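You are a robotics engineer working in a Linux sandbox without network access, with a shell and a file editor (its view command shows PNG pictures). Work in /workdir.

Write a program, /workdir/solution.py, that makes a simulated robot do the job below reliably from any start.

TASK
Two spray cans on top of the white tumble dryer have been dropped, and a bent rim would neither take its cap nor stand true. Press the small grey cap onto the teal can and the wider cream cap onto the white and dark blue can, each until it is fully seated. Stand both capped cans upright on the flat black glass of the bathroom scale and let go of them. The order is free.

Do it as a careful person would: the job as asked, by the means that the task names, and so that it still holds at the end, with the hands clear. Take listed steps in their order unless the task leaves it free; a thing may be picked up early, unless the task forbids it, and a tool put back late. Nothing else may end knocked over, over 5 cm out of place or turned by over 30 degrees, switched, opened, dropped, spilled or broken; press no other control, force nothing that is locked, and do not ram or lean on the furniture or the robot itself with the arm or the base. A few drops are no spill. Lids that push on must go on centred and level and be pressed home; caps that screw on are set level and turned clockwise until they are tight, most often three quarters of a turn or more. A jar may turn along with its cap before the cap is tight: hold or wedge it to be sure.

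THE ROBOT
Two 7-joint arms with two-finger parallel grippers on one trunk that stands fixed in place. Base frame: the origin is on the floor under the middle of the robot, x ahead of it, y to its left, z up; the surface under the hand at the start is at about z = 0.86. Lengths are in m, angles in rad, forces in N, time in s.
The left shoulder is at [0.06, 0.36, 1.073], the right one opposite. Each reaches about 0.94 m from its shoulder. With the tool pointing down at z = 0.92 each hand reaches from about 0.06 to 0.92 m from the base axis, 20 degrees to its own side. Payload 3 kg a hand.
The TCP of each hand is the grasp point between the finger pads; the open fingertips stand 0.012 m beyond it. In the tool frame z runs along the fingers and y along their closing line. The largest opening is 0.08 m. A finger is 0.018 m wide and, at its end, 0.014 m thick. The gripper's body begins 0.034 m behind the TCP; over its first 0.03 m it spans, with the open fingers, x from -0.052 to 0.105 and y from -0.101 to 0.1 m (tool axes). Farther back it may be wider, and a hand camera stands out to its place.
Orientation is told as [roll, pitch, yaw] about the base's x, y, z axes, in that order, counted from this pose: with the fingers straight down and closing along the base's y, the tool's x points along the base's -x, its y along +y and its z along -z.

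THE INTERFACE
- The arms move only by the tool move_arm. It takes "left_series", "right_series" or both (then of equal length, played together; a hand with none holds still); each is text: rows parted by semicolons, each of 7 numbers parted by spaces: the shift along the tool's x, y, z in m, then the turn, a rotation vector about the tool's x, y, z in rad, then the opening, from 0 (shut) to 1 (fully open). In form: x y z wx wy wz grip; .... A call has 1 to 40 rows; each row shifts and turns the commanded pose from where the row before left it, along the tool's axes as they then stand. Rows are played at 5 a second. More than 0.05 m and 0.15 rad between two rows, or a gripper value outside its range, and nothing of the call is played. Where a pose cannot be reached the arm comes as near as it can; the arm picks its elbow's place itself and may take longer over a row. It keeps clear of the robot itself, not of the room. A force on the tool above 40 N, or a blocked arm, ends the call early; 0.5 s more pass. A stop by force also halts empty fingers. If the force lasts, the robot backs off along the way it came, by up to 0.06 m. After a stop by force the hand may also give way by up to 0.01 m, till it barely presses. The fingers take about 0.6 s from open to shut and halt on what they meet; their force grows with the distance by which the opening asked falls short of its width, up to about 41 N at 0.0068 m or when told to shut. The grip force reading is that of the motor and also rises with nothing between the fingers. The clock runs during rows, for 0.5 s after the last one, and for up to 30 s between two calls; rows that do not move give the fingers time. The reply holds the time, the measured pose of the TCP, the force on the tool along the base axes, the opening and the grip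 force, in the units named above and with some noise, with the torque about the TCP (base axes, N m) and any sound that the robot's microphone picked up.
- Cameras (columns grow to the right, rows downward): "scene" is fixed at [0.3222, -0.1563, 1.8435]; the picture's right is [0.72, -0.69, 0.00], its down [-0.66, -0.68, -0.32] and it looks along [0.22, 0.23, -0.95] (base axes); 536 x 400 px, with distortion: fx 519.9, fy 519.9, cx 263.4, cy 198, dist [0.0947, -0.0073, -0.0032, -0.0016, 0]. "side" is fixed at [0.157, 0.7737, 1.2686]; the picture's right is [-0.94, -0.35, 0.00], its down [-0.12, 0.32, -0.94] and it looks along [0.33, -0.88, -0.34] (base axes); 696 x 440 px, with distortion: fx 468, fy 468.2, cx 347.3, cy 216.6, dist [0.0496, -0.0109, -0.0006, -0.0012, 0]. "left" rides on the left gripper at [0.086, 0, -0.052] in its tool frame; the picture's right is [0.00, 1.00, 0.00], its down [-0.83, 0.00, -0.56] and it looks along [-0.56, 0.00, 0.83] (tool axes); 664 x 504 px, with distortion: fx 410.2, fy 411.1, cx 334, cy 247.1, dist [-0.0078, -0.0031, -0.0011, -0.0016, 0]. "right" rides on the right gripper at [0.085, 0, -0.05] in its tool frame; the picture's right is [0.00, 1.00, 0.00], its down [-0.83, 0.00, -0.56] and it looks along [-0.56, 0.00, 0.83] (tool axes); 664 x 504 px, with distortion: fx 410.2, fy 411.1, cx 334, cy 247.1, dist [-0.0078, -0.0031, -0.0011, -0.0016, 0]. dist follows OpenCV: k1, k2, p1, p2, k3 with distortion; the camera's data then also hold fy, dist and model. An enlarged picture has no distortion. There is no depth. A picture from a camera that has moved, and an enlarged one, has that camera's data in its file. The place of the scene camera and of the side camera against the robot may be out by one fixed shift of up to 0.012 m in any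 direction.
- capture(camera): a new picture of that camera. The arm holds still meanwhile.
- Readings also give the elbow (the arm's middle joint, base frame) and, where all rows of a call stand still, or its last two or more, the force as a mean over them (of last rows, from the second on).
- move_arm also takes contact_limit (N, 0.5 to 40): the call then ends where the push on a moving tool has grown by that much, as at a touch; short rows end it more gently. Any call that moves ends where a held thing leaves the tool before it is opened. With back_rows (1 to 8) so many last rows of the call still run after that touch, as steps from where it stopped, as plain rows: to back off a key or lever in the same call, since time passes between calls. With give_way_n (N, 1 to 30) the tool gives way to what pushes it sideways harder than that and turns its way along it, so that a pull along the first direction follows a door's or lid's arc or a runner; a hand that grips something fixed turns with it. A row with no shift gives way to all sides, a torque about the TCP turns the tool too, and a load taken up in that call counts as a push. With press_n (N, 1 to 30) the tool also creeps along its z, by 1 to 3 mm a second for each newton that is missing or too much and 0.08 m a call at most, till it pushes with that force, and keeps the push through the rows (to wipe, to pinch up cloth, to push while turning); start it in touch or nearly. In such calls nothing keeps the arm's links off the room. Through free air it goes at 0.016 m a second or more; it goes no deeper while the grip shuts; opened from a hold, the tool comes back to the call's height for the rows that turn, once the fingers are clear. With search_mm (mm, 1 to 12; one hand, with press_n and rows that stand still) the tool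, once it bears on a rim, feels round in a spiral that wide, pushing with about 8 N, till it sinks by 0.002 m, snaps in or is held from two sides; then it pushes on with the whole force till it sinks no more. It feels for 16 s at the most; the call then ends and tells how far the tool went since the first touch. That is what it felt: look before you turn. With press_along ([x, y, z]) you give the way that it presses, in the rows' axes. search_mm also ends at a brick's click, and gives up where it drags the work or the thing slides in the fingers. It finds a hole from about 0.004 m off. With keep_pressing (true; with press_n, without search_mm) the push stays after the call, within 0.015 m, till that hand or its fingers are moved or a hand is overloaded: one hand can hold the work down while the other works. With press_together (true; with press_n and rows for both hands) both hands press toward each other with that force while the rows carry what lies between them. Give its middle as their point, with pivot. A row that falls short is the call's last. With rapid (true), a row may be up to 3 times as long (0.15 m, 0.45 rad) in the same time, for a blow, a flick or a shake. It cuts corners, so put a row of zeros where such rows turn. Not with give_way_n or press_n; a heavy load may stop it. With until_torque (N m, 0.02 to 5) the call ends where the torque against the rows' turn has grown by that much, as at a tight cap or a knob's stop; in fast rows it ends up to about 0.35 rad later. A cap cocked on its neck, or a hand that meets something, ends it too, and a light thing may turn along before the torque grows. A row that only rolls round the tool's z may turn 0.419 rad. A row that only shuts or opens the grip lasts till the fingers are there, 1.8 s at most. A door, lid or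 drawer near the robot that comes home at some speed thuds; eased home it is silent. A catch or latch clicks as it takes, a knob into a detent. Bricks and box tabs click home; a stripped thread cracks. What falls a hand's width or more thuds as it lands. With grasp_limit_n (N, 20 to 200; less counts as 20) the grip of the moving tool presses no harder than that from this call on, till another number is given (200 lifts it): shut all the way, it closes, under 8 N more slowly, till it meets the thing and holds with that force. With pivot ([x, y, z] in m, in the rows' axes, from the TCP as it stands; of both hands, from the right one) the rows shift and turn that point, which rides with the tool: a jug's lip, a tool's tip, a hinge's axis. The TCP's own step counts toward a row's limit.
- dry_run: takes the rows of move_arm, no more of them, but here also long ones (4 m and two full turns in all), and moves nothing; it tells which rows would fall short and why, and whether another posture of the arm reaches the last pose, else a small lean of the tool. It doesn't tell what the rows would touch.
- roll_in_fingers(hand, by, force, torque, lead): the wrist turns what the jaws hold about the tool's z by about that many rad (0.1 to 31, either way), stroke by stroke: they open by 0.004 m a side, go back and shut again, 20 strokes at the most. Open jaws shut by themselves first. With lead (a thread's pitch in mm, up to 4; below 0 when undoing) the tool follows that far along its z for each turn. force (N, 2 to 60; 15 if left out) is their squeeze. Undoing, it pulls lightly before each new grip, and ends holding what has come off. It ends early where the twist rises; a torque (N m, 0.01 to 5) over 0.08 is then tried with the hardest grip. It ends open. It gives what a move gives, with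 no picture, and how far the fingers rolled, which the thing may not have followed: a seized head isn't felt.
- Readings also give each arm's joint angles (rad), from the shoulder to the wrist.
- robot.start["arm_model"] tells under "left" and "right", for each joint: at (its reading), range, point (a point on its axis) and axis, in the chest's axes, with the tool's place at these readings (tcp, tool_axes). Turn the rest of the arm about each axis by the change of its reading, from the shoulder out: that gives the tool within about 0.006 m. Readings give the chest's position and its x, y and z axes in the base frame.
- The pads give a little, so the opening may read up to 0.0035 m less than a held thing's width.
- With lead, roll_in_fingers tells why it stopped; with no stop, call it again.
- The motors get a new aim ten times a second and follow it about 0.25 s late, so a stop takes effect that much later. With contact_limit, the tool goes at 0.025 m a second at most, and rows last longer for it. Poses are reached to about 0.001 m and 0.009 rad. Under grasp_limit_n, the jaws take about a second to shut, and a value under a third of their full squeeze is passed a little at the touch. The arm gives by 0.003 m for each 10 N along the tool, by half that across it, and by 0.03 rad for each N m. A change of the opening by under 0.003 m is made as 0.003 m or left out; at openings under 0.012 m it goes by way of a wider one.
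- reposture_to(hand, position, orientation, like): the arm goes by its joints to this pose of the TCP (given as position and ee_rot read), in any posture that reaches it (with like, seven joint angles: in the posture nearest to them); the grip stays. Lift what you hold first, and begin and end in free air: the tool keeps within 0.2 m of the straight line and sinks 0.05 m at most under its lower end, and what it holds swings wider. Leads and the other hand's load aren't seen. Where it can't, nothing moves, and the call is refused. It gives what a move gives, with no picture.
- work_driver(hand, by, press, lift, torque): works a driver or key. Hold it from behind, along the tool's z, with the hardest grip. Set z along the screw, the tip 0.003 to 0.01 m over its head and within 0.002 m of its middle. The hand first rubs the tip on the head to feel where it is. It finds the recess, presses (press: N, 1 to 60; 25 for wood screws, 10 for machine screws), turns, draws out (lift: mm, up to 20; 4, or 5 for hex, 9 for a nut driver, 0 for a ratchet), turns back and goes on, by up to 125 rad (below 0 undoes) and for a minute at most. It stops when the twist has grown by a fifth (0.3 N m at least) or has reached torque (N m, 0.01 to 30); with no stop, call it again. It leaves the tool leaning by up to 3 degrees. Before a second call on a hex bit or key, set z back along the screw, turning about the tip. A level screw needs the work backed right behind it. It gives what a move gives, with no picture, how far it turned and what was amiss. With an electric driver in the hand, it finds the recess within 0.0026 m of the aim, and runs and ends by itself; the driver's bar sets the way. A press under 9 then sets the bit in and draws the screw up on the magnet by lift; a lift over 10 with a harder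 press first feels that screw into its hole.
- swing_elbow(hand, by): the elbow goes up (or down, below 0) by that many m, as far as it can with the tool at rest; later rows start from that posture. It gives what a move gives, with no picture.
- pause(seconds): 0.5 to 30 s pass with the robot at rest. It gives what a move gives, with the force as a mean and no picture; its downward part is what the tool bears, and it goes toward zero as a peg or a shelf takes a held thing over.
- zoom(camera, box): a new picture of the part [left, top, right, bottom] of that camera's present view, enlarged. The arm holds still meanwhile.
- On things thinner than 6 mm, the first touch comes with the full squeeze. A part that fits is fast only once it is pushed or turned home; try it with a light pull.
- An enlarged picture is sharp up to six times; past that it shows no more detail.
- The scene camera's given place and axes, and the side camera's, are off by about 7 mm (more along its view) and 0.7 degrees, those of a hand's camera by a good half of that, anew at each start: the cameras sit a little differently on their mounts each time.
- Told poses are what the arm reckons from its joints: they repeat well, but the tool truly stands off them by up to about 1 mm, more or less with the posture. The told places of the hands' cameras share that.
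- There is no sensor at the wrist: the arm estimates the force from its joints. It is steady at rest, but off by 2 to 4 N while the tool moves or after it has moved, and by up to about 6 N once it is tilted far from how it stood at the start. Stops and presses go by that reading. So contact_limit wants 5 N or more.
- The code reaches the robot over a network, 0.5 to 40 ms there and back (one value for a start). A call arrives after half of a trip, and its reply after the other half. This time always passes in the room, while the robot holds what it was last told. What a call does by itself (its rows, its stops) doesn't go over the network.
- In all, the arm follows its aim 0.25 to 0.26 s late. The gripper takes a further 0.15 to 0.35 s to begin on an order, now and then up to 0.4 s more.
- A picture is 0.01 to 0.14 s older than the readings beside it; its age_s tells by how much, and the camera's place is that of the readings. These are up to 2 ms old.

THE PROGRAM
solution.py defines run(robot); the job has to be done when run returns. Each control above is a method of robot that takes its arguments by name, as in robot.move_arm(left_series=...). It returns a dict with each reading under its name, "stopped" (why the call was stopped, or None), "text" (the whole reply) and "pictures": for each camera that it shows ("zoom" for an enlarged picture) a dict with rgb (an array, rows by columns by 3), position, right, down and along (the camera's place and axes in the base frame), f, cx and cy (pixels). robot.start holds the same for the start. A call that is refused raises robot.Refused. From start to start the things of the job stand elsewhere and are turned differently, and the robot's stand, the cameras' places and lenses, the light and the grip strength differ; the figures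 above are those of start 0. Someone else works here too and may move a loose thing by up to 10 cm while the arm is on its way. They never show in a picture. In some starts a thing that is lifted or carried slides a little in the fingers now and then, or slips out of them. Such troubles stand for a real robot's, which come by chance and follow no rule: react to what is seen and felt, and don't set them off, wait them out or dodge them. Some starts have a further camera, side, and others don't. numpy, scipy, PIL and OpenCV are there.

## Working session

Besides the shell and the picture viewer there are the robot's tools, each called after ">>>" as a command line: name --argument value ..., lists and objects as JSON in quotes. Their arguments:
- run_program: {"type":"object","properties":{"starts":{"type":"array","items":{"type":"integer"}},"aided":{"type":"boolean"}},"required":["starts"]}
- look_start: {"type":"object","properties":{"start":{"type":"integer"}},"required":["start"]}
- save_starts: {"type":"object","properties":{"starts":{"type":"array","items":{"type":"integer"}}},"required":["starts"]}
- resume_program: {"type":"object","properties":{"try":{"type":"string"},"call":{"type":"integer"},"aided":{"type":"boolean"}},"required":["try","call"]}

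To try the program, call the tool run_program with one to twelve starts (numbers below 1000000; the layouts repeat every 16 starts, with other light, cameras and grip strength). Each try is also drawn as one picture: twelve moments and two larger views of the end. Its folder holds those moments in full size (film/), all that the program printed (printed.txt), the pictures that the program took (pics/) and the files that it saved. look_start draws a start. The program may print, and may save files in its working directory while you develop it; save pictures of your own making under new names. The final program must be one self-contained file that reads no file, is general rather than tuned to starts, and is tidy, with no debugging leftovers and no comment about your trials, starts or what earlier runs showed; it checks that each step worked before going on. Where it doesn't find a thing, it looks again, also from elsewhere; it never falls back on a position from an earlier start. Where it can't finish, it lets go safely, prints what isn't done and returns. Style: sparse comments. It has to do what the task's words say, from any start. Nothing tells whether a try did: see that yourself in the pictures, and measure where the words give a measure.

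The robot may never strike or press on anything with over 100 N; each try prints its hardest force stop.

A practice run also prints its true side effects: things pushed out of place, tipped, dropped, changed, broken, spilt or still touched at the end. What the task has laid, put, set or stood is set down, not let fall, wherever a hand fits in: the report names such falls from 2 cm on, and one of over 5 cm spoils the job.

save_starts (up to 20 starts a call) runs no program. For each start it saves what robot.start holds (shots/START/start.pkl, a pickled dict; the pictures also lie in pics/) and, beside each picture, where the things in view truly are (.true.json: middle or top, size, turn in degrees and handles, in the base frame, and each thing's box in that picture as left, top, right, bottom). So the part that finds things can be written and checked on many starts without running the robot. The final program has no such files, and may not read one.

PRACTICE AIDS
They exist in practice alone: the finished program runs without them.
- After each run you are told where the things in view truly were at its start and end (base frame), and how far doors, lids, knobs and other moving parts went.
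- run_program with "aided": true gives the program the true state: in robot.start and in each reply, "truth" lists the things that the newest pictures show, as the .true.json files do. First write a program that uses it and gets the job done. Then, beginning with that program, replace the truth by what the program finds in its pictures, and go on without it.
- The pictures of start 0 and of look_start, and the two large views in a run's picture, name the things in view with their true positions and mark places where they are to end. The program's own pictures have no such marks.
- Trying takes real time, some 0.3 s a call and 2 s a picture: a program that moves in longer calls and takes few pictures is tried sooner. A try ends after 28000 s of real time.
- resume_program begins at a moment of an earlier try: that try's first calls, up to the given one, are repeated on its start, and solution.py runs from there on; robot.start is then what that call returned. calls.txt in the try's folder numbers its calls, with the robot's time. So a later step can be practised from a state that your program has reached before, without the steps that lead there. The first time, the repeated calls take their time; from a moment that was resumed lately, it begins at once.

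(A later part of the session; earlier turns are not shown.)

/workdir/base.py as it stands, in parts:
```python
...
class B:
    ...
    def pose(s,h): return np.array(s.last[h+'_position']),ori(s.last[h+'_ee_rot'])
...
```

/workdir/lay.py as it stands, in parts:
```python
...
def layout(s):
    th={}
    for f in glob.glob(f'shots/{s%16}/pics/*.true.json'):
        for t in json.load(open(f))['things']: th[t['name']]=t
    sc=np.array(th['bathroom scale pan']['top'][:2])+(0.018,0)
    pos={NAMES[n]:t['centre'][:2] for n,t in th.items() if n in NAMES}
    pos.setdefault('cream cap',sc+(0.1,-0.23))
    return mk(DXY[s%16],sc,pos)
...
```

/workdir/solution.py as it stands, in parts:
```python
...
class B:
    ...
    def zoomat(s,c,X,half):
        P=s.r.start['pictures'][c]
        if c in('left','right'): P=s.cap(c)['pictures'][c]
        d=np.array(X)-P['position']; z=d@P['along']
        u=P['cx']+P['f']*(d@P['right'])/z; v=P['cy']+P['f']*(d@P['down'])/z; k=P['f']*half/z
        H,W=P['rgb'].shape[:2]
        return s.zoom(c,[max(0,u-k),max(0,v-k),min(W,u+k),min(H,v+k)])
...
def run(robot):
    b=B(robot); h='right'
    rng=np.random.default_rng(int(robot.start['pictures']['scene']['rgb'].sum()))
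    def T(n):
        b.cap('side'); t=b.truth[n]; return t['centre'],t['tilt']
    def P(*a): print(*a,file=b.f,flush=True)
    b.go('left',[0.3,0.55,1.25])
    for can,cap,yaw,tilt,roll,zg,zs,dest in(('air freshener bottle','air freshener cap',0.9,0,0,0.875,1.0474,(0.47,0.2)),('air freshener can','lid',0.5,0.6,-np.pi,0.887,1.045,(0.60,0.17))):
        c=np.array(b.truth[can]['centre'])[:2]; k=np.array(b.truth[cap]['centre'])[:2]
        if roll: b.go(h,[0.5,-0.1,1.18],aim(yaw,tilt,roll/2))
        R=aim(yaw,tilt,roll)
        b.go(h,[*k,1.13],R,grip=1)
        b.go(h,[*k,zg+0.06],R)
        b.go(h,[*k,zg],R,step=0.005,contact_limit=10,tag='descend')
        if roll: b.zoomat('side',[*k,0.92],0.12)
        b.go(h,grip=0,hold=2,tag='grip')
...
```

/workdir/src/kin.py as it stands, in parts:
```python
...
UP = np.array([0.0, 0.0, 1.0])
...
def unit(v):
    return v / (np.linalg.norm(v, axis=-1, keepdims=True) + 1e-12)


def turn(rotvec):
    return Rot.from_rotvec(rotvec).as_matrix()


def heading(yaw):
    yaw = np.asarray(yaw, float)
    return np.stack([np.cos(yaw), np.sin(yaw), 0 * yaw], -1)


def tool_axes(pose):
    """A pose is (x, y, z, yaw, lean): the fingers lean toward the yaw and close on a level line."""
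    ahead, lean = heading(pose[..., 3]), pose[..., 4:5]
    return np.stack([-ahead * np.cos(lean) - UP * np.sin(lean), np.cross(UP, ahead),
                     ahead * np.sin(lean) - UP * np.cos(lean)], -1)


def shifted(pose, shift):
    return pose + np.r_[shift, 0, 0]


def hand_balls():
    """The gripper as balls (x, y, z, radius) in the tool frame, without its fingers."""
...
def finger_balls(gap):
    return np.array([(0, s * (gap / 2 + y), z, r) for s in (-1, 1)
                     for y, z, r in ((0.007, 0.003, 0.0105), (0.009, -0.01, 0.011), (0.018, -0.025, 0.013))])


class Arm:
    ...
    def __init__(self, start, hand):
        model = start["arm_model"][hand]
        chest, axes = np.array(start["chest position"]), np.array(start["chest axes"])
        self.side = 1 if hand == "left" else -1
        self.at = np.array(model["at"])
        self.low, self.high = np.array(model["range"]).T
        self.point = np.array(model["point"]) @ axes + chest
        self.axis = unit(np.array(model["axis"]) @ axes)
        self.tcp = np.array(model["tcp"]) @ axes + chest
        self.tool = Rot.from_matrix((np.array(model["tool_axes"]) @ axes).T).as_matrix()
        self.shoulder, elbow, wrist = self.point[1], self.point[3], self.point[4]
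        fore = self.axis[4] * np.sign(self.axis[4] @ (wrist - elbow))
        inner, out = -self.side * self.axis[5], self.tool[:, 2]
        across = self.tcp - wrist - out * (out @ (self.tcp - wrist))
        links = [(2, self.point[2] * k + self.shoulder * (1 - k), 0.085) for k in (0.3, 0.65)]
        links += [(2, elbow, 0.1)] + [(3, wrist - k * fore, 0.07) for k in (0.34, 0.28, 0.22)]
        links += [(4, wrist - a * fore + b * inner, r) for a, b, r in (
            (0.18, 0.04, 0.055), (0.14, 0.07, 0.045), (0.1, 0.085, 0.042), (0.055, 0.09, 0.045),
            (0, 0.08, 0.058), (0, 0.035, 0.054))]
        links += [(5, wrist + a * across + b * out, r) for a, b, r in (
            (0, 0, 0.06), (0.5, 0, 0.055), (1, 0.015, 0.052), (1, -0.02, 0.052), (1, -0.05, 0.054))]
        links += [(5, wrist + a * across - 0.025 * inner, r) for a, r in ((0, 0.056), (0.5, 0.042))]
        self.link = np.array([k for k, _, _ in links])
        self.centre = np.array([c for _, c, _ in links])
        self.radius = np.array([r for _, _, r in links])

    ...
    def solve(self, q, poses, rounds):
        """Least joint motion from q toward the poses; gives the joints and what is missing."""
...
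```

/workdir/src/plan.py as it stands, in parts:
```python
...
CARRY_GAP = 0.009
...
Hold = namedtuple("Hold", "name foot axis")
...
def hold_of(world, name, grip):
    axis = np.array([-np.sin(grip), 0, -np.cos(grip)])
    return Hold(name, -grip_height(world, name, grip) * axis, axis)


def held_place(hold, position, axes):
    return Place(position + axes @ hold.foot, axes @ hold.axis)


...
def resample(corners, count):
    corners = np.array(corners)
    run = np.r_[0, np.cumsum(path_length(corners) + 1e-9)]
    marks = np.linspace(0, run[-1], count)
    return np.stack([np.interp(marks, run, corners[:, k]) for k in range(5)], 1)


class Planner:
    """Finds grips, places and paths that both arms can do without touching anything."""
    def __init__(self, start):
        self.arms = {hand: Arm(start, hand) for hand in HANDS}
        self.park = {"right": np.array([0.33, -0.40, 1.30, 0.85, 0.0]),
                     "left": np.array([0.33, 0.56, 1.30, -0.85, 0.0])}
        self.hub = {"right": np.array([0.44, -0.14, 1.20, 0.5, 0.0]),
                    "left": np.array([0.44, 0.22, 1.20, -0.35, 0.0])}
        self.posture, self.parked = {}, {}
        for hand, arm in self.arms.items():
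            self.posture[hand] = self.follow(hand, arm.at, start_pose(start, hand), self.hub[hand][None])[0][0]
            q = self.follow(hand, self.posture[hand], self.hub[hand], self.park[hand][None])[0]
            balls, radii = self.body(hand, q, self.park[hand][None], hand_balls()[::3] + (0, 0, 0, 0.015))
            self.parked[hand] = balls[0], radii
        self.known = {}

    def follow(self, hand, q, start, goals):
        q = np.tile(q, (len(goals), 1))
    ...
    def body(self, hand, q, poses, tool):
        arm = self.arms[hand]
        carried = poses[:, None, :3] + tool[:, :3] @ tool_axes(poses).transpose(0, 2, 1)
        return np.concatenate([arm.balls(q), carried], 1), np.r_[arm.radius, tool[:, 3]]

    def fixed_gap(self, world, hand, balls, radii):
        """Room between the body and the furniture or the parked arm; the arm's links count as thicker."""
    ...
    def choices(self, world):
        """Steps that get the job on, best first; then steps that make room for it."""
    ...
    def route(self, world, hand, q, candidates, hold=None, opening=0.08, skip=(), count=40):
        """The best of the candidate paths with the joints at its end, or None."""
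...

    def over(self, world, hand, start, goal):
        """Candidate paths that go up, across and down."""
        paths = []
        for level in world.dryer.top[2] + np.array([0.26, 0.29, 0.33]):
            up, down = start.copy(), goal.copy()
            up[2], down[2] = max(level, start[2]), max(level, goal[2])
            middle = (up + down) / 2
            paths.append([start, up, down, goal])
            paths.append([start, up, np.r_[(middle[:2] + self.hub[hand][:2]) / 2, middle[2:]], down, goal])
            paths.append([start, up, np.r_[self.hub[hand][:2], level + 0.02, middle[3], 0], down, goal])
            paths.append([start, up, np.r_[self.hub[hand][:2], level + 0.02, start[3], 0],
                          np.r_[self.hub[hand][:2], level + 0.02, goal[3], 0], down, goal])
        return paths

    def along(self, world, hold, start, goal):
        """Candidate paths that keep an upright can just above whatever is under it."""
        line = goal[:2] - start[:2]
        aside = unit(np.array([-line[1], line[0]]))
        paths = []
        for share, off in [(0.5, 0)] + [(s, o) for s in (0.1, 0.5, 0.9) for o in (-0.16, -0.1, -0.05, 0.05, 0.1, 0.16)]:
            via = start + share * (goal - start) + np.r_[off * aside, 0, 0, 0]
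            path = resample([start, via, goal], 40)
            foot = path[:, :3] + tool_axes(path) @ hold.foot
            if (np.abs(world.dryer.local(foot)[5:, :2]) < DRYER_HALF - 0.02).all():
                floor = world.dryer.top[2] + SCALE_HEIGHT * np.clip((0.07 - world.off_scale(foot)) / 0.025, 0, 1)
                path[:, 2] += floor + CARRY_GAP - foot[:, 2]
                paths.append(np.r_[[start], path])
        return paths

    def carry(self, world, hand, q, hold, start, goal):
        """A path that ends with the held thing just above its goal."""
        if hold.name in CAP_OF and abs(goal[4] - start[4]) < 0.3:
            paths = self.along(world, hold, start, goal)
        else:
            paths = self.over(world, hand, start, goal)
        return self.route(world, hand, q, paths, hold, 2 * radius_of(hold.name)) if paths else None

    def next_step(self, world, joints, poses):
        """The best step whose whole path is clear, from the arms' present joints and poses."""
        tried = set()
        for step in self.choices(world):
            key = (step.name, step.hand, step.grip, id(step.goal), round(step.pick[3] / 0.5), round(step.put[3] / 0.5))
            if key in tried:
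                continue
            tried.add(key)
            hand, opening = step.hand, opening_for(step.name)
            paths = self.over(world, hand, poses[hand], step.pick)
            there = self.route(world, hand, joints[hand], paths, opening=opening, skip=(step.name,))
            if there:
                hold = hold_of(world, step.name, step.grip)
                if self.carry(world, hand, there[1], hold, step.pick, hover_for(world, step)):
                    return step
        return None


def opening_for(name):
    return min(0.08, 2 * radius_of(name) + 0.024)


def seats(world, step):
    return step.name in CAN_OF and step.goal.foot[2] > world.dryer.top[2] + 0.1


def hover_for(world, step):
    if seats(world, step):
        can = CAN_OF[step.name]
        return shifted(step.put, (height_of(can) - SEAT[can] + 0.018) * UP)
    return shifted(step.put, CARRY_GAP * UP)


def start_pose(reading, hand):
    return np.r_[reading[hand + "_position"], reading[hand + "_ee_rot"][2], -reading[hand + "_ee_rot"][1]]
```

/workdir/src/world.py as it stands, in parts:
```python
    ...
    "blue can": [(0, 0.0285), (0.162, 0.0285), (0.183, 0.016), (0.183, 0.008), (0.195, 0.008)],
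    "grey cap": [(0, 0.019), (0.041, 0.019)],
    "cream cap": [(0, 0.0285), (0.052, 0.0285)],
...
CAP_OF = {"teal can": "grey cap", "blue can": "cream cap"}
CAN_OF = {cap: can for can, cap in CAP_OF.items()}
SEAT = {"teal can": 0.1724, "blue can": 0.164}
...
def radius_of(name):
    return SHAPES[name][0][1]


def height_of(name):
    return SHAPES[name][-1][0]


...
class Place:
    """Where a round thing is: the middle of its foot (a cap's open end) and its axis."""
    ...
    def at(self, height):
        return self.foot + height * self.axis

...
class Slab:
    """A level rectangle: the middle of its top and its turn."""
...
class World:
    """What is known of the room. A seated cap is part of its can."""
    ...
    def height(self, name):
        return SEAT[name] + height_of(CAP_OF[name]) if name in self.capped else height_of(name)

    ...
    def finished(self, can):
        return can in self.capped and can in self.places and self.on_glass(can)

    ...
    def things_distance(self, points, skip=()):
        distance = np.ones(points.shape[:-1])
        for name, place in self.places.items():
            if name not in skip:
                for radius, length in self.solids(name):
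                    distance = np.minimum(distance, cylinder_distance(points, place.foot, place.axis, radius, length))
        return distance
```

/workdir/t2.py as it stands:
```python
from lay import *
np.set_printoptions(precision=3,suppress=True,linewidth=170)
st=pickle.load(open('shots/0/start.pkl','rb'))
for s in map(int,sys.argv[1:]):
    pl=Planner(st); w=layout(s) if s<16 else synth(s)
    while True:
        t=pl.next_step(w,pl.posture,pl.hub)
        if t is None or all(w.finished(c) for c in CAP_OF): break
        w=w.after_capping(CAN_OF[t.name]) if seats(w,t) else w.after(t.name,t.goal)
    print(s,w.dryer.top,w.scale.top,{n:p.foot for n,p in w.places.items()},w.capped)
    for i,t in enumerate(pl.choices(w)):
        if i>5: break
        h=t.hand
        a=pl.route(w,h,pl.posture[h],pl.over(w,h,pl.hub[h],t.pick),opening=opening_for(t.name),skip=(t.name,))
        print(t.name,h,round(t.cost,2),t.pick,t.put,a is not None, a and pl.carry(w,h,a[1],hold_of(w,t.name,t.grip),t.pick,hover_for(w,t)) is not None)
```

```bash
cd /workdir; cat >> t2.py <<'E'
    t=next(pl.choices(w)); h=t.hand
    for c in pl.over(w,h,pl.hub[h],t.pick)[:4]:
        path=resample(c,40); q=pl.posture[h][None]; Q=[];M=[]
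        for p in path:
            q,m=pl.arms[h].solve(q,p[None],3); Q.append(q[0]); M.append(m[0])
        b,r=pl.body(h,np.array(Q),path,np.r_[hand_balls(),finger_balls(.08)])
        g=w.things_distance(b,(t.name,))-r; f=pl.fixed_gap(w,h,b,r)
        print(np.max(M),np.argmax(M),g.min(),np.unravel_index(g.argmin(),g.shape),f.min(),f.argmin(),q)
E
OMP_NUM_THREADS=1 python3 t2.py 9 11 | grep -v "cap "
```

```text
9 [0.59 0.11 0.85] [0.542 0.24  0.874] {'blue can': array([0.518, 0.034, 0.85 ]), 'cream cap': array([0.642, 0.01 , 0.85 ]), 'teal can': array([0.467, 0.16 , 0.874])} {'teal can'}
0.00010359261037083164 24 0.030151175833088188 (np.int64(37), np.int64(49)) -0.015192498039613776 24 [[ 0.438  0.774  0.164  1.378 -0.188  1.258 -0.169]]
0.00010524583576630428 24 0.030151175833088188 (np.int64(37), np.int64(49)) -0.015025548127200715 24 [[ 0.447  0.773  0.152  1.379 -0.179  1.257 -0.174]]
0.00010840954180069663 25 0.02542918725540022 (np.int64(10), np.int64(62)) -0.013566969469089404 25 [[ 0.463  0.771  0.131  1.379 -0.164  1.255 -0.182]]
0.00012762921660332862 26 0.0249915760583187 (np.int64(12), np.int64(62)) -0.012715555180764518 26 [[ 0.486  0.769  0.099  1.38  -0.141  1.253 -0.194]]
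11 [0.64 0.16 0.85] [0.761 0.29  0.874] {'blue can': array([ 0.708, -0.005,  0.85 ]), 'cream cap': array([0.861, 0.06 , 0.85 ]), 'teal can': array([0.686, 0.37 , 0.874])} {'teal can'}
0.00011545891433087476 31 0.01089759354085907 (np.int64(39), np.int64(10)) -0.00024729094948953284 31 [[ 0.084  1.049  0.381  1.205 -0.246  0.356 -3.369]]
0.00012005380083464504 31 0.0013072541173504287 (np.int64(39), np.int64(10)) 0.0001931445806628851 31 [[ 0.155  1.026  0.282  1.211 -0.069  0.346 -3.468]]
8.690670255879277e-05 31 -0.00886345112225357 (np.int64(39), np.int64(10)) 0.005927299468601016 32 [[ 0.243  1.01   0.163  1.209  0.141  0.349 -3.588]]
0.018323977864437544 36 -0.014218966650159232 (np.int64(39), np.int64(10)) 0.0004435694925326028 32 [[ 0.307  1.005  0.076  1.203  0.286  0.36  -3.648]]
```

```bash
cd /workdir; python3 - <<'E'
s=open('src/kin.py').read()
s=s.replace("(1, 0.015, 0.052), (1, -0.02, 0.052), (1, -0.05, 0.054))]","(1, 0.015, 0.052), (1, -0.025, 0.052))]\n        links += [(5, wrist + across + 0.02 * d - 0.057 * out, 0.032) for d in (inner, -inner, unit(across), -unit(across))]")
open('src/kin.py','w').write(s)
s=open('src/plan.py').read()
a=s.index('    def over('); b=s.index('    def along(')
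s=s[:a]+'''    def over(self, world, hand, start, goal, varied=False):
        """Candidate paths that go up, across and down, the first and last bit plumb."""
        floor, hub = world.dryer.top[2], self.hub[hand]

        def lifted(pose, height):
            return shifted(pose, max(0, floor + height - pose[2]) * UP)

        first, last = lifted(start, 0.11), lifted(goal, 0.11)
        paths = []
        for level in (0.235, 0.265, 0.31):
            up, down = lifted(start, level), lifted(goal, level)
            middle = (up + down) / 2
            paths.append([start, up, down, goal])
            paths.append([start, up, last, goal])
            paths.append([start, first, down, goal])
            paths.append([start, up, np.r_[(middle[:2] + hub[:2]) / 2, floor + level + 0.02, middle[3:]], down, goal])
            paths.append([start, up, np.r_[hub[:2], floor + level + 0.02, middle[3], 0], down, goal])
            paths.append([start, up, np.r_[hub[:2], floor + level + 0.02, goal[3], 0], down, goal])
        if varied:
            paths = []
            for _ in range(60):
                noise = self.random.normal(size=(3, 5)) * (0.04, 0.04, 0, 0.15, 0.15)
                up, down = [lifted(pose, self.random.uniform(0.11, 0.29)) for pose in (start, goal)]
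                middle = (up + down) / 2
                middle[:2] += self.random.uniform(0, 1) * (hub[:2] - middle[:2])
                middle = lifted(middle, self.random.uniform(0.2, 0.33))
                paths.append([start, first, up + noise[0], middle + noise[1], down + noise[2], last, goal])
        return paths

    def travel(self, world, hand, q, start, goal, **body):
        return (self.route(world, hand, q, self.over(world, hand, start, goal), **body)
                or self.route(world, hand, q, self.over(world, hand, start, goal, True), **body))

'''+s[b:]
s=s.replace("""        if hold.name in CAP_OF and abs(goal[4] - start[4]) < 0.3:
            paths = self.along(world, hold, start, goal)
        else:
            paths = self.over(world, hand, start, goal)
        return self.route(world, hand, q, paths, hold, 2 * radius_of(hold.name)) if paths else None
""","""        body = dict(hold=hold, opening=2 * radius_of(hold.name))
        if hold.name in CAP_OF and abs(goal[4] - start[4]) < 0.3:
            paths = self.along(world, hold, start, goal)
            return self.route(world, hand, q, paths, **body) if paths else None
        return self.travel(world, hand, q, start, goal, **body)
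""")
s=s.replace("""            paths = self.over(world, hand, poses[hand], step.pick)
            there = self.route(world, hand, joints[hand], paths, opening=opening, skip=(step.name,))
""","""            there = self.travel(world, hand, joints[hand], poses[hand], step.pick, opening=opening, skip=(step.name,))
""")
s=s.replace("        self.known = {}\n","        self.known = {}\n        self.random = np.random.default_rng(0)\n")
open('src/plan.py','w').write(s)
E
export OMP_NUM_THREADS=1; (python3 lay.py 9 11 $(seq 100 139) > a.txt 2>&1 & python3 lay.py $(seq 140 179) > b.txt 2>&1; wait); head -2 a.txt; cat a.txt b.txt | grep -c OK;  cat a.txt b.txt | grep "FAIL\|~\|Error"; cat a.txt b.txt | awk '{print $3}' | sort -n | tail -5
```

```text
9 OK 3s gcap^ l 15 y-0.9>-1.1 c2.3 | tcan> l 0 y-0.8>-0.7 c1.4 | ccap^ l -15 y-0.8>-0.6 c0.8 | bcan> l 0 y-0.6>-0.6 c0.3
11 OK 2s gcap^ r 0 y1.2>0.8 c5.3 | tcan> l 15 y-0.6>-0.0 c5.0 | ccap^ l -35 y-3.8>-3.7 c3.9 | bcan> l 15 y-0.5>-0.3 c0.7
82
101 OK 4s gcap^ r 0 y1.0>1.0 c20.6 | tcan> l 0 y-0.6>-0.6 c20.4 | bcan~ r 35 y0.8>0.8 c6.4 | ccap^ r -25 y3.3>0.8 c2.2 | bcan> l 0 y-0.6>-0.1 c0.6
102 OK 4s gcap^ r 0 y1.1>1.1 c20.5 | tcan> l 0 y-0.5>-0.4 c20.2 | bcan~ r 35 y0.9>0.7 c5.3 | ccap^ r 15 y0.8>0.7 c1.1 | bcan> l 0 y-0.7>-0.1 c0.7
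109 OK 3s gcap^ l -15 y-1.9>-0.7 c22.6 | tcan> l 15 y-0.7>-0.3 c20.8 | bcan~ r 35 y0.8>0.8 c7.4 | ccap^ l -45 y-2.7>-0.7 c3.1 | bcan> l 15 y-0.5>-0.0 c1.1
135 OK 5s gcap^ l 0 y-1.1>-1.1 c21.0 | tcan> l 15 y-0.3>-0.3 c20.7 | bcan~ r 35 y0.6>0.8 c6.8 | ccap^ r -35 y3.3>-0.0 c2.7 | bcan> l 15 y-0.6>-0.1 c0.8
145 OK 4s gcap^ l -15 y-1.7>-0.7 c21.6 | tcan> l 0 y-0.7>-0.7 c20.6 | bcan~ r 35 y0.6>0.7 c6.4 | ccap^ r -25 y3.8>0.7 c2.3 | bcan> l 0 y-0.7>-0.2 c0.9
153 OK 3s gcap^ l 15 y-1.6>-1.1 c21.0 | tcan> l 0 y-0.3>-0.3 c20.4 | bcan~ l 35 y-0.5>-0.6 c6.9 | ccap^ r -35 y3.3>0.8 c2.6 | bcan> l 0 y-0.6>-0.1 c0.6
158 OK 5s gcap^ r 0 y1.1>1.0 c20.6 | tcan> l 0 y-0.6>-0.6 c20.3 | bcan~ r 35 y0.7>1.2 c6.5 | ccap^ l -35 y-2.8>-0.3 c2.1 | bcan> l 0 y-0.0>-0.1 c0.4
4s
4s
4s
5s
5s
```

```bash
cd /workdir; cat > src/body.py <<'E'
from plan import *


class Trouble(Exception):
    """A step did not work out; the job goes on from what is then seen."""


class Body:
    """Moves the arms along paths and keeps track of the poses that they were told."""

    def __init__(self, robot):
        self.robot, self.reading = robot, robot.start
        self.pose = {hand: start_pose(robot.start, hand) for hand in HANDS}
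        self.told = {hand: self.measured(hand) for hand in HANDS}
        self.opening = {hand: self.gap(hand) for hand in HANDS}
        self.heard = ""

    def measured(self, hand):
        angles = self.reading[hand + "_ee_rot"]
        return np.array(self.reading[hand + "_position"]), Rot.from_euler("xyz", angles).as_matrix() @ DOWN_TOOL

    def joints(self, hand):
        return np.array(self.reading[hand + "_joint angles"])

    def gap(self, hand):
        return self.reading[hand + "_finger_gap"]

    def note(self, reply):
        self.reading = reply
        self.heard += "".join(line for line in reply["text"].splitlines() if line.startswith("heard"))

    def adopt(self, hand, near):
        """Takes the measured pose for the told one."""
        position, axes = self.told[hand] = self.measured(hand)
        yaw = np.arctan2(-axes[0, 1], axes[1, 1])
        yaw += 2 * np.pi * np.round((near[3] - yaw) / (2 * np.pi))
        self.pose[hand] = np.r_[position, yaw, np.arctan2(axes[:, 2] @ heading(yaw), -axes[2, 2])]

    def play(self, hand, poses, **options):
        """Plays one row for each pose; gives why it was stopped, or None."""
        for first in range(0, len(poses), 40):
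            part, rows = poses[first:first + 40], []
            position, axes = self.told[hand]
            for pose in part:
                goal = tool_axes(pose)
                rows.append([*(pose[:3] - position) @ axes, *Rot.from_matrix(axes.T @ goal).as_rotvec(),
                             min(1, self.opening[hand] / 0.08)])
                position, axes = pose[:3], goal
            series = "; ".join(" ".join(f"{v:.6f}" for v in row) for row in rows)
            self.note(self.robot.move_arm(**{hand + "_series": series}, **options))
            self.pose[hand], self.told[hand] = part[-1].copy(), (position.copy(), axes)
            there = self.measured(hand)[0]
            if self.reading["stopped"] or np.linalg.norm(there - position) > 0.02:
                self.adopt(hand, part[np.argmin(np.linalg.norm(part[:, :3] - there, axis=1))])
                return self.reading["stopped"] or "fell short"
        return None

    def glide(self, hand, corners, pace, **options):
        """Goes through the corners at that many m a row, starting and ending softly."""
        fine = resample([self.pose[hand], *corners], 400)
        step = np.abs(np.diff(fine, axis=0))
        effort = np.r_[0, np.cumsum(np.maximum(np.linalg.norm(step[:, :3], axis=1) / pace,
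                                               (step[:, 3] + step[:, 4]) / 0.11) + 1e-9)]
        count = int(np.ceil(effort[-1])) + (2 if effort[-1] > 0.5 else 0)
        weights = np.minimum(np.minimum(np.arange(1, count + 1), np.arange(count, 0, -1)), 3)
        weights = np.r_[weights, 3][:count] / 3
        marks = np.cumsum(weights) / weights.sum() * effort[-1]
        return self.play(hand, np.stack([np.interp(marks, effort, fine[:, k]) for k in range(5)], 1), **options)

    def move(self, hand, corners, pace=0.03, trust=0.3):
        """A move through free air. What the arm then stands off corrects the told pose by the given share."""
        stopped = self.glide(hand, corners, pace)
        if stopped:
            raise Trouble(stopped)
        (position, axes), (there, turned) = self.told[hand], self.measured(hand)
        share = 1 if np.linalg.norm(there - position) > 0.002 else trust
        twist = Rot.from_matrix(turned @ axes.T).as_rotvec()
        self.told[hand] = position + share * (there - position), turn(share * twist) @ axes

    def feel(self, hand, goal, pace=0.002, limit=6):
        """Goes straight toward the goal; tells whether it touched something on the way."""
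        stopped = self.glide(hand, [goal], pace, contact_limit=limit)
        if stopped and "force" not in stopped:
            raise Trouble(stopped)
        return bool(stopped)

    def press(self, hand, force):
        pose = self.pose[hand]
        down = -tool_axes(pose)[2]
        stopped = self.play(hand, np.tile(pose, (5, 1)), press_n=force, press_along=down.tolist())
        self.adopt(hand, pose)
        if stopped and "left the tool" in stopped:
            raise Trouble(stopped)

    def fingers(self, hand, opening):
        self.opening[hand] = opening
        self.note(self.robot.move_arm(**{hand + "_series": f"0 0 0 0 0 0 {opening / 0.08:.4f}"}, grasp_limit_n=45))
E
cat > src/job.py <<'E'
from body import *
from eyes import *

CAMERA = np.array([0.086, 0, -0.052])
CAMERA_SLANT = 0.594


def viewpoint(pose, target, below, most):
    """The pose, moved along its heading till the hand's camera has the target that far below its middle."""
    ahead, offset = heading(pose[3]), target - pose[:3] - tool_axes(pose) @ CAMERA
    shift = offset @ ahead + offset[2] * np.tan(np.clip(CAMERA_SLANT + pose[4] + below, -1.1, 1.1))
    return shifted(pose, np.clip(shift, -most, most) * ahead)


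def pose_for(hold, goal, near):
    """The pose close to the given one that brings the held thing to the goal."""
    ahead = heading(near[3])
    lean = np.arctan2(-hold.axis[0], -hold.axis[2]) - np.arctan2(goal.axis @ ahead, goal.axis[2])
    pose = np.r_[0, 0, 0, near[3], (lean + np.pi) % (2 * np.pi) - np.pi]
    return shifted(pose, goal.foot - tool_axes(pose) @ hold.foot)


class Job:
    def __init__(self, robot):
        self.robot, self.world = robot, World()
        self.planner, self.body = Planner(robot.start), Body(robot)
        self.eyes = Eyes(robot, self.body, self.planner.arms, self.world)
        self.hand = self.hold = None

    def travel(self, goals, **body):
        """Goes to the first of the goals that has a clear path."""
        hand = self.hand
        for goal in goals:
            way = self.planner.travel(self.world, hand, self.body.joints(hand), self.body.pose[hand], goal, **body)
            if way:
                return self.body.move(hand, way[0][1:], 0.025 if self.hold else 0.035)
        raise Trouble("no clear path")

    def clear(self, corners, **body):
        path = [self.body.pose[self.hand], *corners]
        return self.planner.route(self.world, self.hand, self.body.joints(self.hand), [path], count=12, **body)

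    def park(self):
        if self.hand:
            self.travel([self.planner.park[self.hand]])
            self.hand = None

    def begin(self):
        for hand in HANDS:
            pose, park = self.body.pose[hand], self.planner.park[hand]
            self.body.opening[hand] = 0.08
            self.body.move(hand, [np.r_[min(pose[0], 0.42), pose[1], max(pose[2], 1.22), pose[3:]], park], 0.04)
        self.eyes.survey()

    def take(self, step):
        world, body, hand, name = self.world, self.body, step.hand, step.name
        hold, opening = hold_of(world, name, step.grip), opening_for(name)
        body.opening[hand] = 0.08
        hover = shifted(step.pick, 0.06 * UP)
        high = shifted(step.pick, max(0, world.dryer.top[2] + 0.235 - step.pick[2]) * UP)
        if high[2] > hover[2] + 0.05 and body.pose[hand][2] > hover[2] + 0.05:
            self.travel([high, shifted(high, -0.04 * UP), hover], opening=opening)
            if self.eyes.changed(hand):
                raise Trouble("something was moved")
        self.travel([viewpoint(hover, step.pick[:3], 0.1, 0.03), hover], opening=opening)
        if self.eyes.changed(hand, name):
            raise Trouble("something was moved")
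        place = world.places[name]
        pick = step.pick.copy()
        if place.lying:
            pick[3] += (np.arctan2(place.axis[1], place.axis[0]) - pick[3] + np.pi / 2) % np.pi - np.pi / 2
        pick = pose_for(hold, place, pick)
        way = [shifted(pick, 0.05 * UP), pick]
        if not self.clear(way, opening=opening, skip=(name,)):
            raise Trouble(f"no room to take the {name}")
        body.opening[hand] = opening
        body.move(hand, [way[0], shifted(pick, 0.036 * UP)], 0.015)
        if body.feel(hand, pick, 0.005, 8):
            raise Trouble(f"touched something on the way down to the {name}")
        body.fingers(hand, 0)
        if not -0.009 < body.gap(hand) - 2 * radius_of(CAP_OF[name] if name in world.capped else name) < 0.003:
            raise Trouble(f"the fingers missed the {name}")
        position, axes = body.measured(hand)
        foot = (place.foot - position) @ axes
        middle = foot - (foot @ hold.axis) * hold.axis
        self.hold = Hold(name, foot - (0, middle[1], 0), hold.axis)
        del world.places[name]
        return place

    def bring(self, step, ends):
        """Carries the held thing to the first of the poses that has a clear path."""
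        body, hand = self.body, self.hand
        for end in ends:
            way = self.planner.carry(self.world, hand, body.joints(hand), self.hold, body.pose[hand], end)
            if way:
                return body.move(hand, way[0][1:], 0.014 if step.name in CAP_OF else 0.025)
        raise Trouble(f"no clear path with the {step.name}")

    def let_go(self):
        body, hand = self.body, self.hand
        body.fingers(hand, opening_for(self.hold.name))
        self.hold = None
        body.move(hand, [shifted(body.pose[hand], 0.055 * UP)], 0.015, trust=1)

    def set_down(self):
        world, body, hand, hold = self.world, self.body, self.hand, self.hold
        place = held_place(hold, *body.measured(hand))
        lowest = min(place.foot[2], place.at(world.height(hold.name))[2]) - place.lying * radius_of(hold.name)
        drop = lowest - world.floor(place.foot)
        if drop > 0.02:
            body.feel(hand, shifted(body.pose[hand], (0.01 - drop) * UP), 0.005)
        if not body.feel(hand, shifted(body.pose[hand], -(min(drop, 0.012) + 0.012) * UP), 0.0015, 5):
            raise Trouble(f"the {hold.name} did not come to rest")
        world.places[hold.name] = held_place(hold, *body.measured(hand))
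        self.let_go()

    def shift(self, step):
        body, hand = self.body, self.hand
        body.move(hand, [shifted(body.pose[hand], CARRY_GAP * UP)], 0.005)
        self.bring(step, [shifted(pose_for(self.hold, step.goal, step.put), CARRY_GAP * UP)])
        self.set_down()
        self.eyes.changed(hand, step.name)

    def cap(self, step):
        world, body, hand, can = self.world, self.body, self.hand, CAN_OF[step.name]
        hover = hover_for(world, step)
        self.bring(step, [viewpoint(hover, world.places[can].at(SEAT[can]), -0.1, most) for most in (0.1, 0.05, 0)])
        if self.eyes.changed(hand, can):
            raise Trouble("something was moved")
        self.hold = self.eyes.held(hand, self.hold)
        seat = pose_for(self.hold, Place(world.places[can].at(SEAT[can])), step.put)
        above = shifted(seat, (height_of(can) - SEAT[can] + 0.012) * UP)
        if not self.clear([above, seat], hold=self.hold, skip=(can,)):
            raise Trouble(f"no room over the {can}")
        body.move(hand, [above], 0.015)
        body.move(hand, [shifted(seat, 0.014 * UP)], 0.008, trust=0.6)
        body.heard = ""
        for angle, reach in [(0, 0)] + [(a, r) for r in (0.0018, 0.0035) for a in np.arange(6) * np.pi / 3 + 150 * r]:
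            aim = shifted(seat, reach * heading(seat[3] + angle))
            if reach:
                body.move(hand, [np.r_[body.pose[hand][:2], seat[2] + 0.013, seat[3:]], shifted(aim, 0.013 * UP)], 0.005)
            body.feel(hand, shifted(aim, -0.006 * UP))
            if body.measured(hand)[0][2] - seat[2] < 0.004:
                break
        else:
            raise Trouble(f"the {step.name} does not go on")
        for force in (14, 22, 30):
            body.press(hand, force)
            if "snap" in body.heard:
                break
        else:
            raise Trouble(f"the {step.name} did not snap home")
        world.capped.add(can)
        self.let_go()
        self.eyes.changed(hand, can)

    def recover(self):
        body, hand = self.body, self.hand
        if self.hold and body.gap(hand) < radius_of(self.hold.name) * 0.6:
            self.hold = None
        raise SystemExit

    def work(self):
        self.begin()
        for _ in range(24):
            if all(self.world.finished(can) for can in CAP_OF):
                break
            joints = {hand: self.body.joints(hand) for hand in HANDS}
            step = self.planner.next_step(self.world, joints, self.body.pose)
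            if step is None:
                break
            if step.hand != self.hand:
                self.park()
            self.hand = step.hand
            try:
                self.take(step)
                self.cap(step) if seats(self.world, step) else self.shift(step)
            except Trouble as trouble:
                print("trouble:", trouble)
                if self.hold:
                    self.eyes.survey()
                    return
                self.park()
                self.eyes.survey()
        self.park()
        self.eyes.survey()


def run(robot):
    Job(robot).work()
E
cat > src/eyes_truth.py <<'E'
NAMES={'air freshener bottle':'teal can','air freshener can':'blue can','air freshener cap':'grey cap','lid':'cream cap'}
class Eyes:
    def __init__(s,robot,body,arms,world):
        s.r,s.body,s.world=robot,body,world
        tr={t['name']:t for t in robot.start['truth']}
        if 'ironing press lid' in tr: d=np.array(tr['ironing press lid']['centre'][:2])-(0.672,-0.6)
        else: d=np.array(tr['air freshener cap']['centre'][:2])-(0.42,-0.12)
        world.dryer=Slab([0.59+d[0],0.11+d[1],0.85],0); s.first=True
    def shoot(s,cams):
        for c in cams:
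            if c in s.r.start['pictures']: s.r.capture(camera=c)
    def update(s):
        tr=s.r.truth; w=s.world; moved=False
        sc=tr['bathroom scale pan']; yaw=np.radians(sc['yaw']-90); new=Slab(np.array(sc['top'])+0.018*heading(yaw),yaw)
        if w.scale is not None and np.linalg.norm(new.top-w.scale.top)>0.01: moved=True; print('scale moved',new.top-w.scale.top)
        w.scale=new
        for k,n in NAMES.items():
            if k in tr and (s.first or n in w.places):
                t=tr[k]; p=Place([*t['centre'][:2],w.floor(np.array(t['centre']))])
                if n in w.places and np.linalg.norm(p.foot-w.places[n].foot)>0.01: moved=True; print(n,'moved',(p.foot-w.places[n].foot).round(3),'at',s.body.reading['time_s'])
                w.places[n]=p
        s.first=False
        return moved
    def survey(s):
        s.r.tag='survey'; s.shoot(['scene','right','left','side']); s.update()
    def changed(s,hand,name=None):
        s.r.tag='close '+name if name else 'high'; s.shoot([hand,'scene']); return s.update()
    def held(s,hand,hold):
        t=s.r.truth[{v:k for k,v in NAMES.items()}[hold.name]]
        p,R=s.body.measured(hand); e=np.array(t['centre'])-held_place(hold,p,R).at(height_of(hold.name)/2)
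        if np.abs(e).max()>0.0015 or t['tilt']>1: print('held off',hold.name,e.round(4),t['tilt'])
        return hold
E
cat > src/dev.py <<'E'
import pickle as _pk, cv2 as _cv, traceback as _tb, time as _time
class _Spy:
    def __init__(s,robot):
        s.r=robot; s.start=robot.start; s.Refused=robot.Refused; s.last=robot.start; s.log=[]; s.tag=''; s.truth={}; s.f=open('trace.txt','w'); s.n=0; s.job=None
        s.merge(robot.start)
    def merge(s,rep):
        for t in rep.get('truth') or []: s.truth[t['name']]=t
    def __getattr__(s,name):
        fn=getattr(s.r,name)
        def call(**kw):
            rep=fn(**kw); s.n+=1; s.merge(rep)
            if 'left_position' in rep:
                s.last=rep; h='left' if 'left_series' in kw or kw.get('hand')=='left' else 'right'
                extra=[x[:90] for x in rep['text'].split('\n') if not x.startswith(('left_','right_','chest','time_s','stops so')) and 'joints allow' not in x]
                where='/'.join(f.name for f in _tb.extract_stack()[-6:-1] if f.name not in('play','glide','work','run','_run'))
                print(s.n,where,h[0],rep['time_s'],rep[h+'_position'],np.round(rep[h+'_ee_rot'],2).tolist(),'F',rep[h+'_force'],'g',rep[h+'_finger_gap'],rep[h+'_grasp_force'],'q',np.round(rep[h+'_joint angles'],1).tolist(),extra or '',file=s.f,flush=True)
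            for c,p in rep.get('pictures',{}).items():
                j=s.job; p=dict(p); p['png']=_cv.imencode('.png',p.pop('rgb'))[1]
                s.log.append(dict(n=s.n,cam=kw.get('camera'),kind=c,tag=s.tag,pic=p,reading={k:v for k,v in s.last.items() if k.startswith(('left_','right_','time'))},truth={k:dict(v) for k,v in s.truth.items()},now=[t['name'] for t in rep.get('truth') or []],
                    hand=j.hand,hold=tuple(j.hold) if j.hold else None,capped=set(j.world.capped),places={k:(v.foot,v.axis) for k,v in j.world.places.items()},
                    dryer=j.world.dryer and (j.world.dryer.top,j.world.dryer.yaw),scale=j.world.scale and (j.world.scale.top,j.world.scale.yaw)))
            return rep
        return call
def run(robot):
    spy=_Spy(robot); t=_time.process_time()
    try:
        job=spy.job=Job(spy)
        nxt=job.planner.next_step
        def told(*a):
            st=nxt(*a)
            print('STEP',st and (st.name,st.hand,round(np.degrees(st.grip)),st.pick.round(3).tolist(),st.put.round(3).tolist(),round(st.cost,1)),file=spy.f,flush=True)
            return st
        job.planner.next_step=told
        if '_harness' in globals(): _harness(job,spy)
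        job.work()
    finally:
        start={k:v for k,v in robot.start.items() if k!='pictures'}
        _pk.dump(dict(start=start,log=spy.log),open('log.pkl','wb'))
        print('cpu %.0f s'%(_time.process_time()-t),file=spy.f,flush=True)
E
cat > build.py <<'E'
import sys,re
mode=sys.argv[1]
mods=['kin','world','plan','body']+(['eyes_truth'] if mode=='truth' else ['sight','eyes'])+['job']+([] if mode=='final' else ['dev'])+sys.argv[2:]
local=('kin','world','plan','body','eyes','sight','job')
imports=[];parts=[]
for m in mods:
    out=[]
    for l in open(f'src/{m}.py').read().split('\n'):
        if re.match(r'(from|import) ',l):
            if l.split()[1] not in local and l not in imports: imports.append(l)
        else: out.append(l)
    parts.append('\n'.join(out).strip('\n'))
std=sorted(l for l in imports if l.split()[1] in('copy','collections','itertools'))
rest=sorted((l for l in imports if l not in std),key=lambda l:(l.startswith('from'),l))
head=open('src/head.txt').read() if mode=='final' else ''
open('solution.py','w').write(head+'\n'.join(sorted(std,key=lambda l:l.startswith('from')))+'\n\n'+'\n'.join(rest)+'\n\n'+'\n\n\n'.join(parts)+'\n')
E
python3 build.py truth && python3 -c "import solution"
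```

```text
(no output)
```

>>> run_program --starts '[3,12]' --aided true

```text
start 3: the program ran to its end; ended at 66 s after 46 calls; force stops 0; side effects: none; picture: runs/006_start3/film.png
truly, at the start (base frame, m): air freshener bottle middle [0.524, 0.022, 0.94], turned -79.0 degrees; bathroom scale pan top [0.741, 0.24, 0.874], turned 90.0 degrees; air freshener can middle [0.769, -0.12, 0.947], turned 18.0 degrees; air freshener nozzle middle [0.524, 0.022, 1.041], slid to -0.0 (shut 0.0, open 0.004); air freshener cap middle [0.47, -0.12, 0.87], turned 90.0 degrees; softener bottle middle [0.805, 0.221, 1.526], turned -98.0 degrees; bathroom scale middle [0.759, 0.24, 0.862], turned 90.0 degrees; softener bottle middle [0.807, 0.13, 1.526], turned -96.0 degrees; ironing press lid middle [0.722, -0.6, 1.165], turned to 61.7 degrees (shut 0.0, open 62.0); hand wash bottle middle [0.808, -0.072, 1.495], turned -82.0 degrees
truly, at the end (base frame, m): air freshener bottle middle [0.684, 0.162, 0.964], turned -76.0 degrees; bathroom scale pan top [0.741, 0.24, 0.874], turned 90.0 degrees; air freshener can middle [0.769, -0.12, 0.947], turned 18.0 degrees; laundry tongs middle [0.361, -0.424, 0.875], turned 90.0 degrees
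truly, parts that move: air freshener nozzle slides from 0 (shut) to 4 (open) mm: -0 at the start, -0 to -0 on the way, -0 at the end; ironing press lid turns from 0 (shut) to 62 (open) degrees: 61.7 at the start, 61.7 to 61.7 on the way, 61.7 at the end; tumble dryer start button slides from 0 (shut) to 2 (open) mm: -0 at the start, -0 to -0 on the way, -0 at the end; tumble dryer power button slides from 0 (shut) to 2 (open) mm: -0 at the start, -0 to -0 on the way, -0 at the end; tumble dryer program dial turns from 0 (shut) to 315 (open) degrees: -0 at the start, -0 to -0 on the way, -0 at the end; tumble dryer water tank slides from 0 (shut) to 200 (open) mm: 0 at the start, 0 to 0 on the way, 0 at the end

start 12: the program ran to its end; ended at 115 s after 79 calls; force stops 0; side effects: none; picture: runs/006_start12/film.png
truly, at the start (base frame, m): air freshener bottle middle [0.392, -0.041, 0.94], turned 159.0 degrees; bathroom scale pan top [0.612, 0.176, 0.874], turned 90.0 degrees; air freshener can middle [0.5, -0.049, 0.947], turned 148.0 degrees; air freshener nozzle middle [0.392, -0.041, 1.041], slid to -0.0 (shut 0.0, open 0.004); softener bottle middle [0.805, 0.221, 1.526], turned -98.0 degrees; softener bottle middle [0.807, 0.13, 1.526], turned -96.0 degrees; air freshener cap middle [0.47, -0.12, 0.87], turned 90.0 degrees; bathroom scale middle [0.63, 0.176, 0.862], turned 90.0 degrees; ironing press lid middle [0.722, -0.6, 1.165], turned to 61.7 degrees (shut 0.0, open 62.0); linen napkin middle [0.646, -0.596, 0.971], its own corners [[0.761, -0.724, 0.971], [0.77, -0.491, 0.972], [0.548, -0.476, 0.971], [0.538, -0.711, 0.972]], 100% lying open; laundry tongs middle [0.361, -0.424, 0.875], turned 90.0 degrees; lid middle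 [0.73, -0.054, 0.876], turned 90.0 degrees
truly, at the end (base frame, m): air freshener bottle middle [0.555, 0.096, 0.964], turned 166.0 degrees; bathroom scale pan top [0.612, 0.176, 0.874], turned 90.0 degrees; air freshener can middle [0.664, 0.096, 0.971], turned 150.0 degrees; laundry tongs middle [0.361, -0.424, 0.875], turned 90.0 degrees
truly, parts that move: air freshener nozzle slides from 0 (shut) to 4 (open) mm: -0 at the start, -0 to -0 on the way, -0 at the end; ironing press lid turns from 0 (shut) to 62 (open) degrees: 61.7 at the start, 61.7 to 61.7 on the way, 61.7 at the end; tumble dryer power button slides from 0 (shut) to 2 (open) mm: -0 at the start, -0 to -0 on the way, -0 at the end; tumble dryer start button slides from 0 (shut) to 2 (open) mm: -0 at the start, -0 to -0 on the way, -0 at the end; tumble dryer program dial turns from 0 (shut) to 315 (open) degrees: -0 at the start, -0 to -0 on the way, -0 at the end; tumble dryer water tank slides from 0 (shut) to 200 (open) mm: 0 at the start, 0 to 0 on the way, 0 at the end
```

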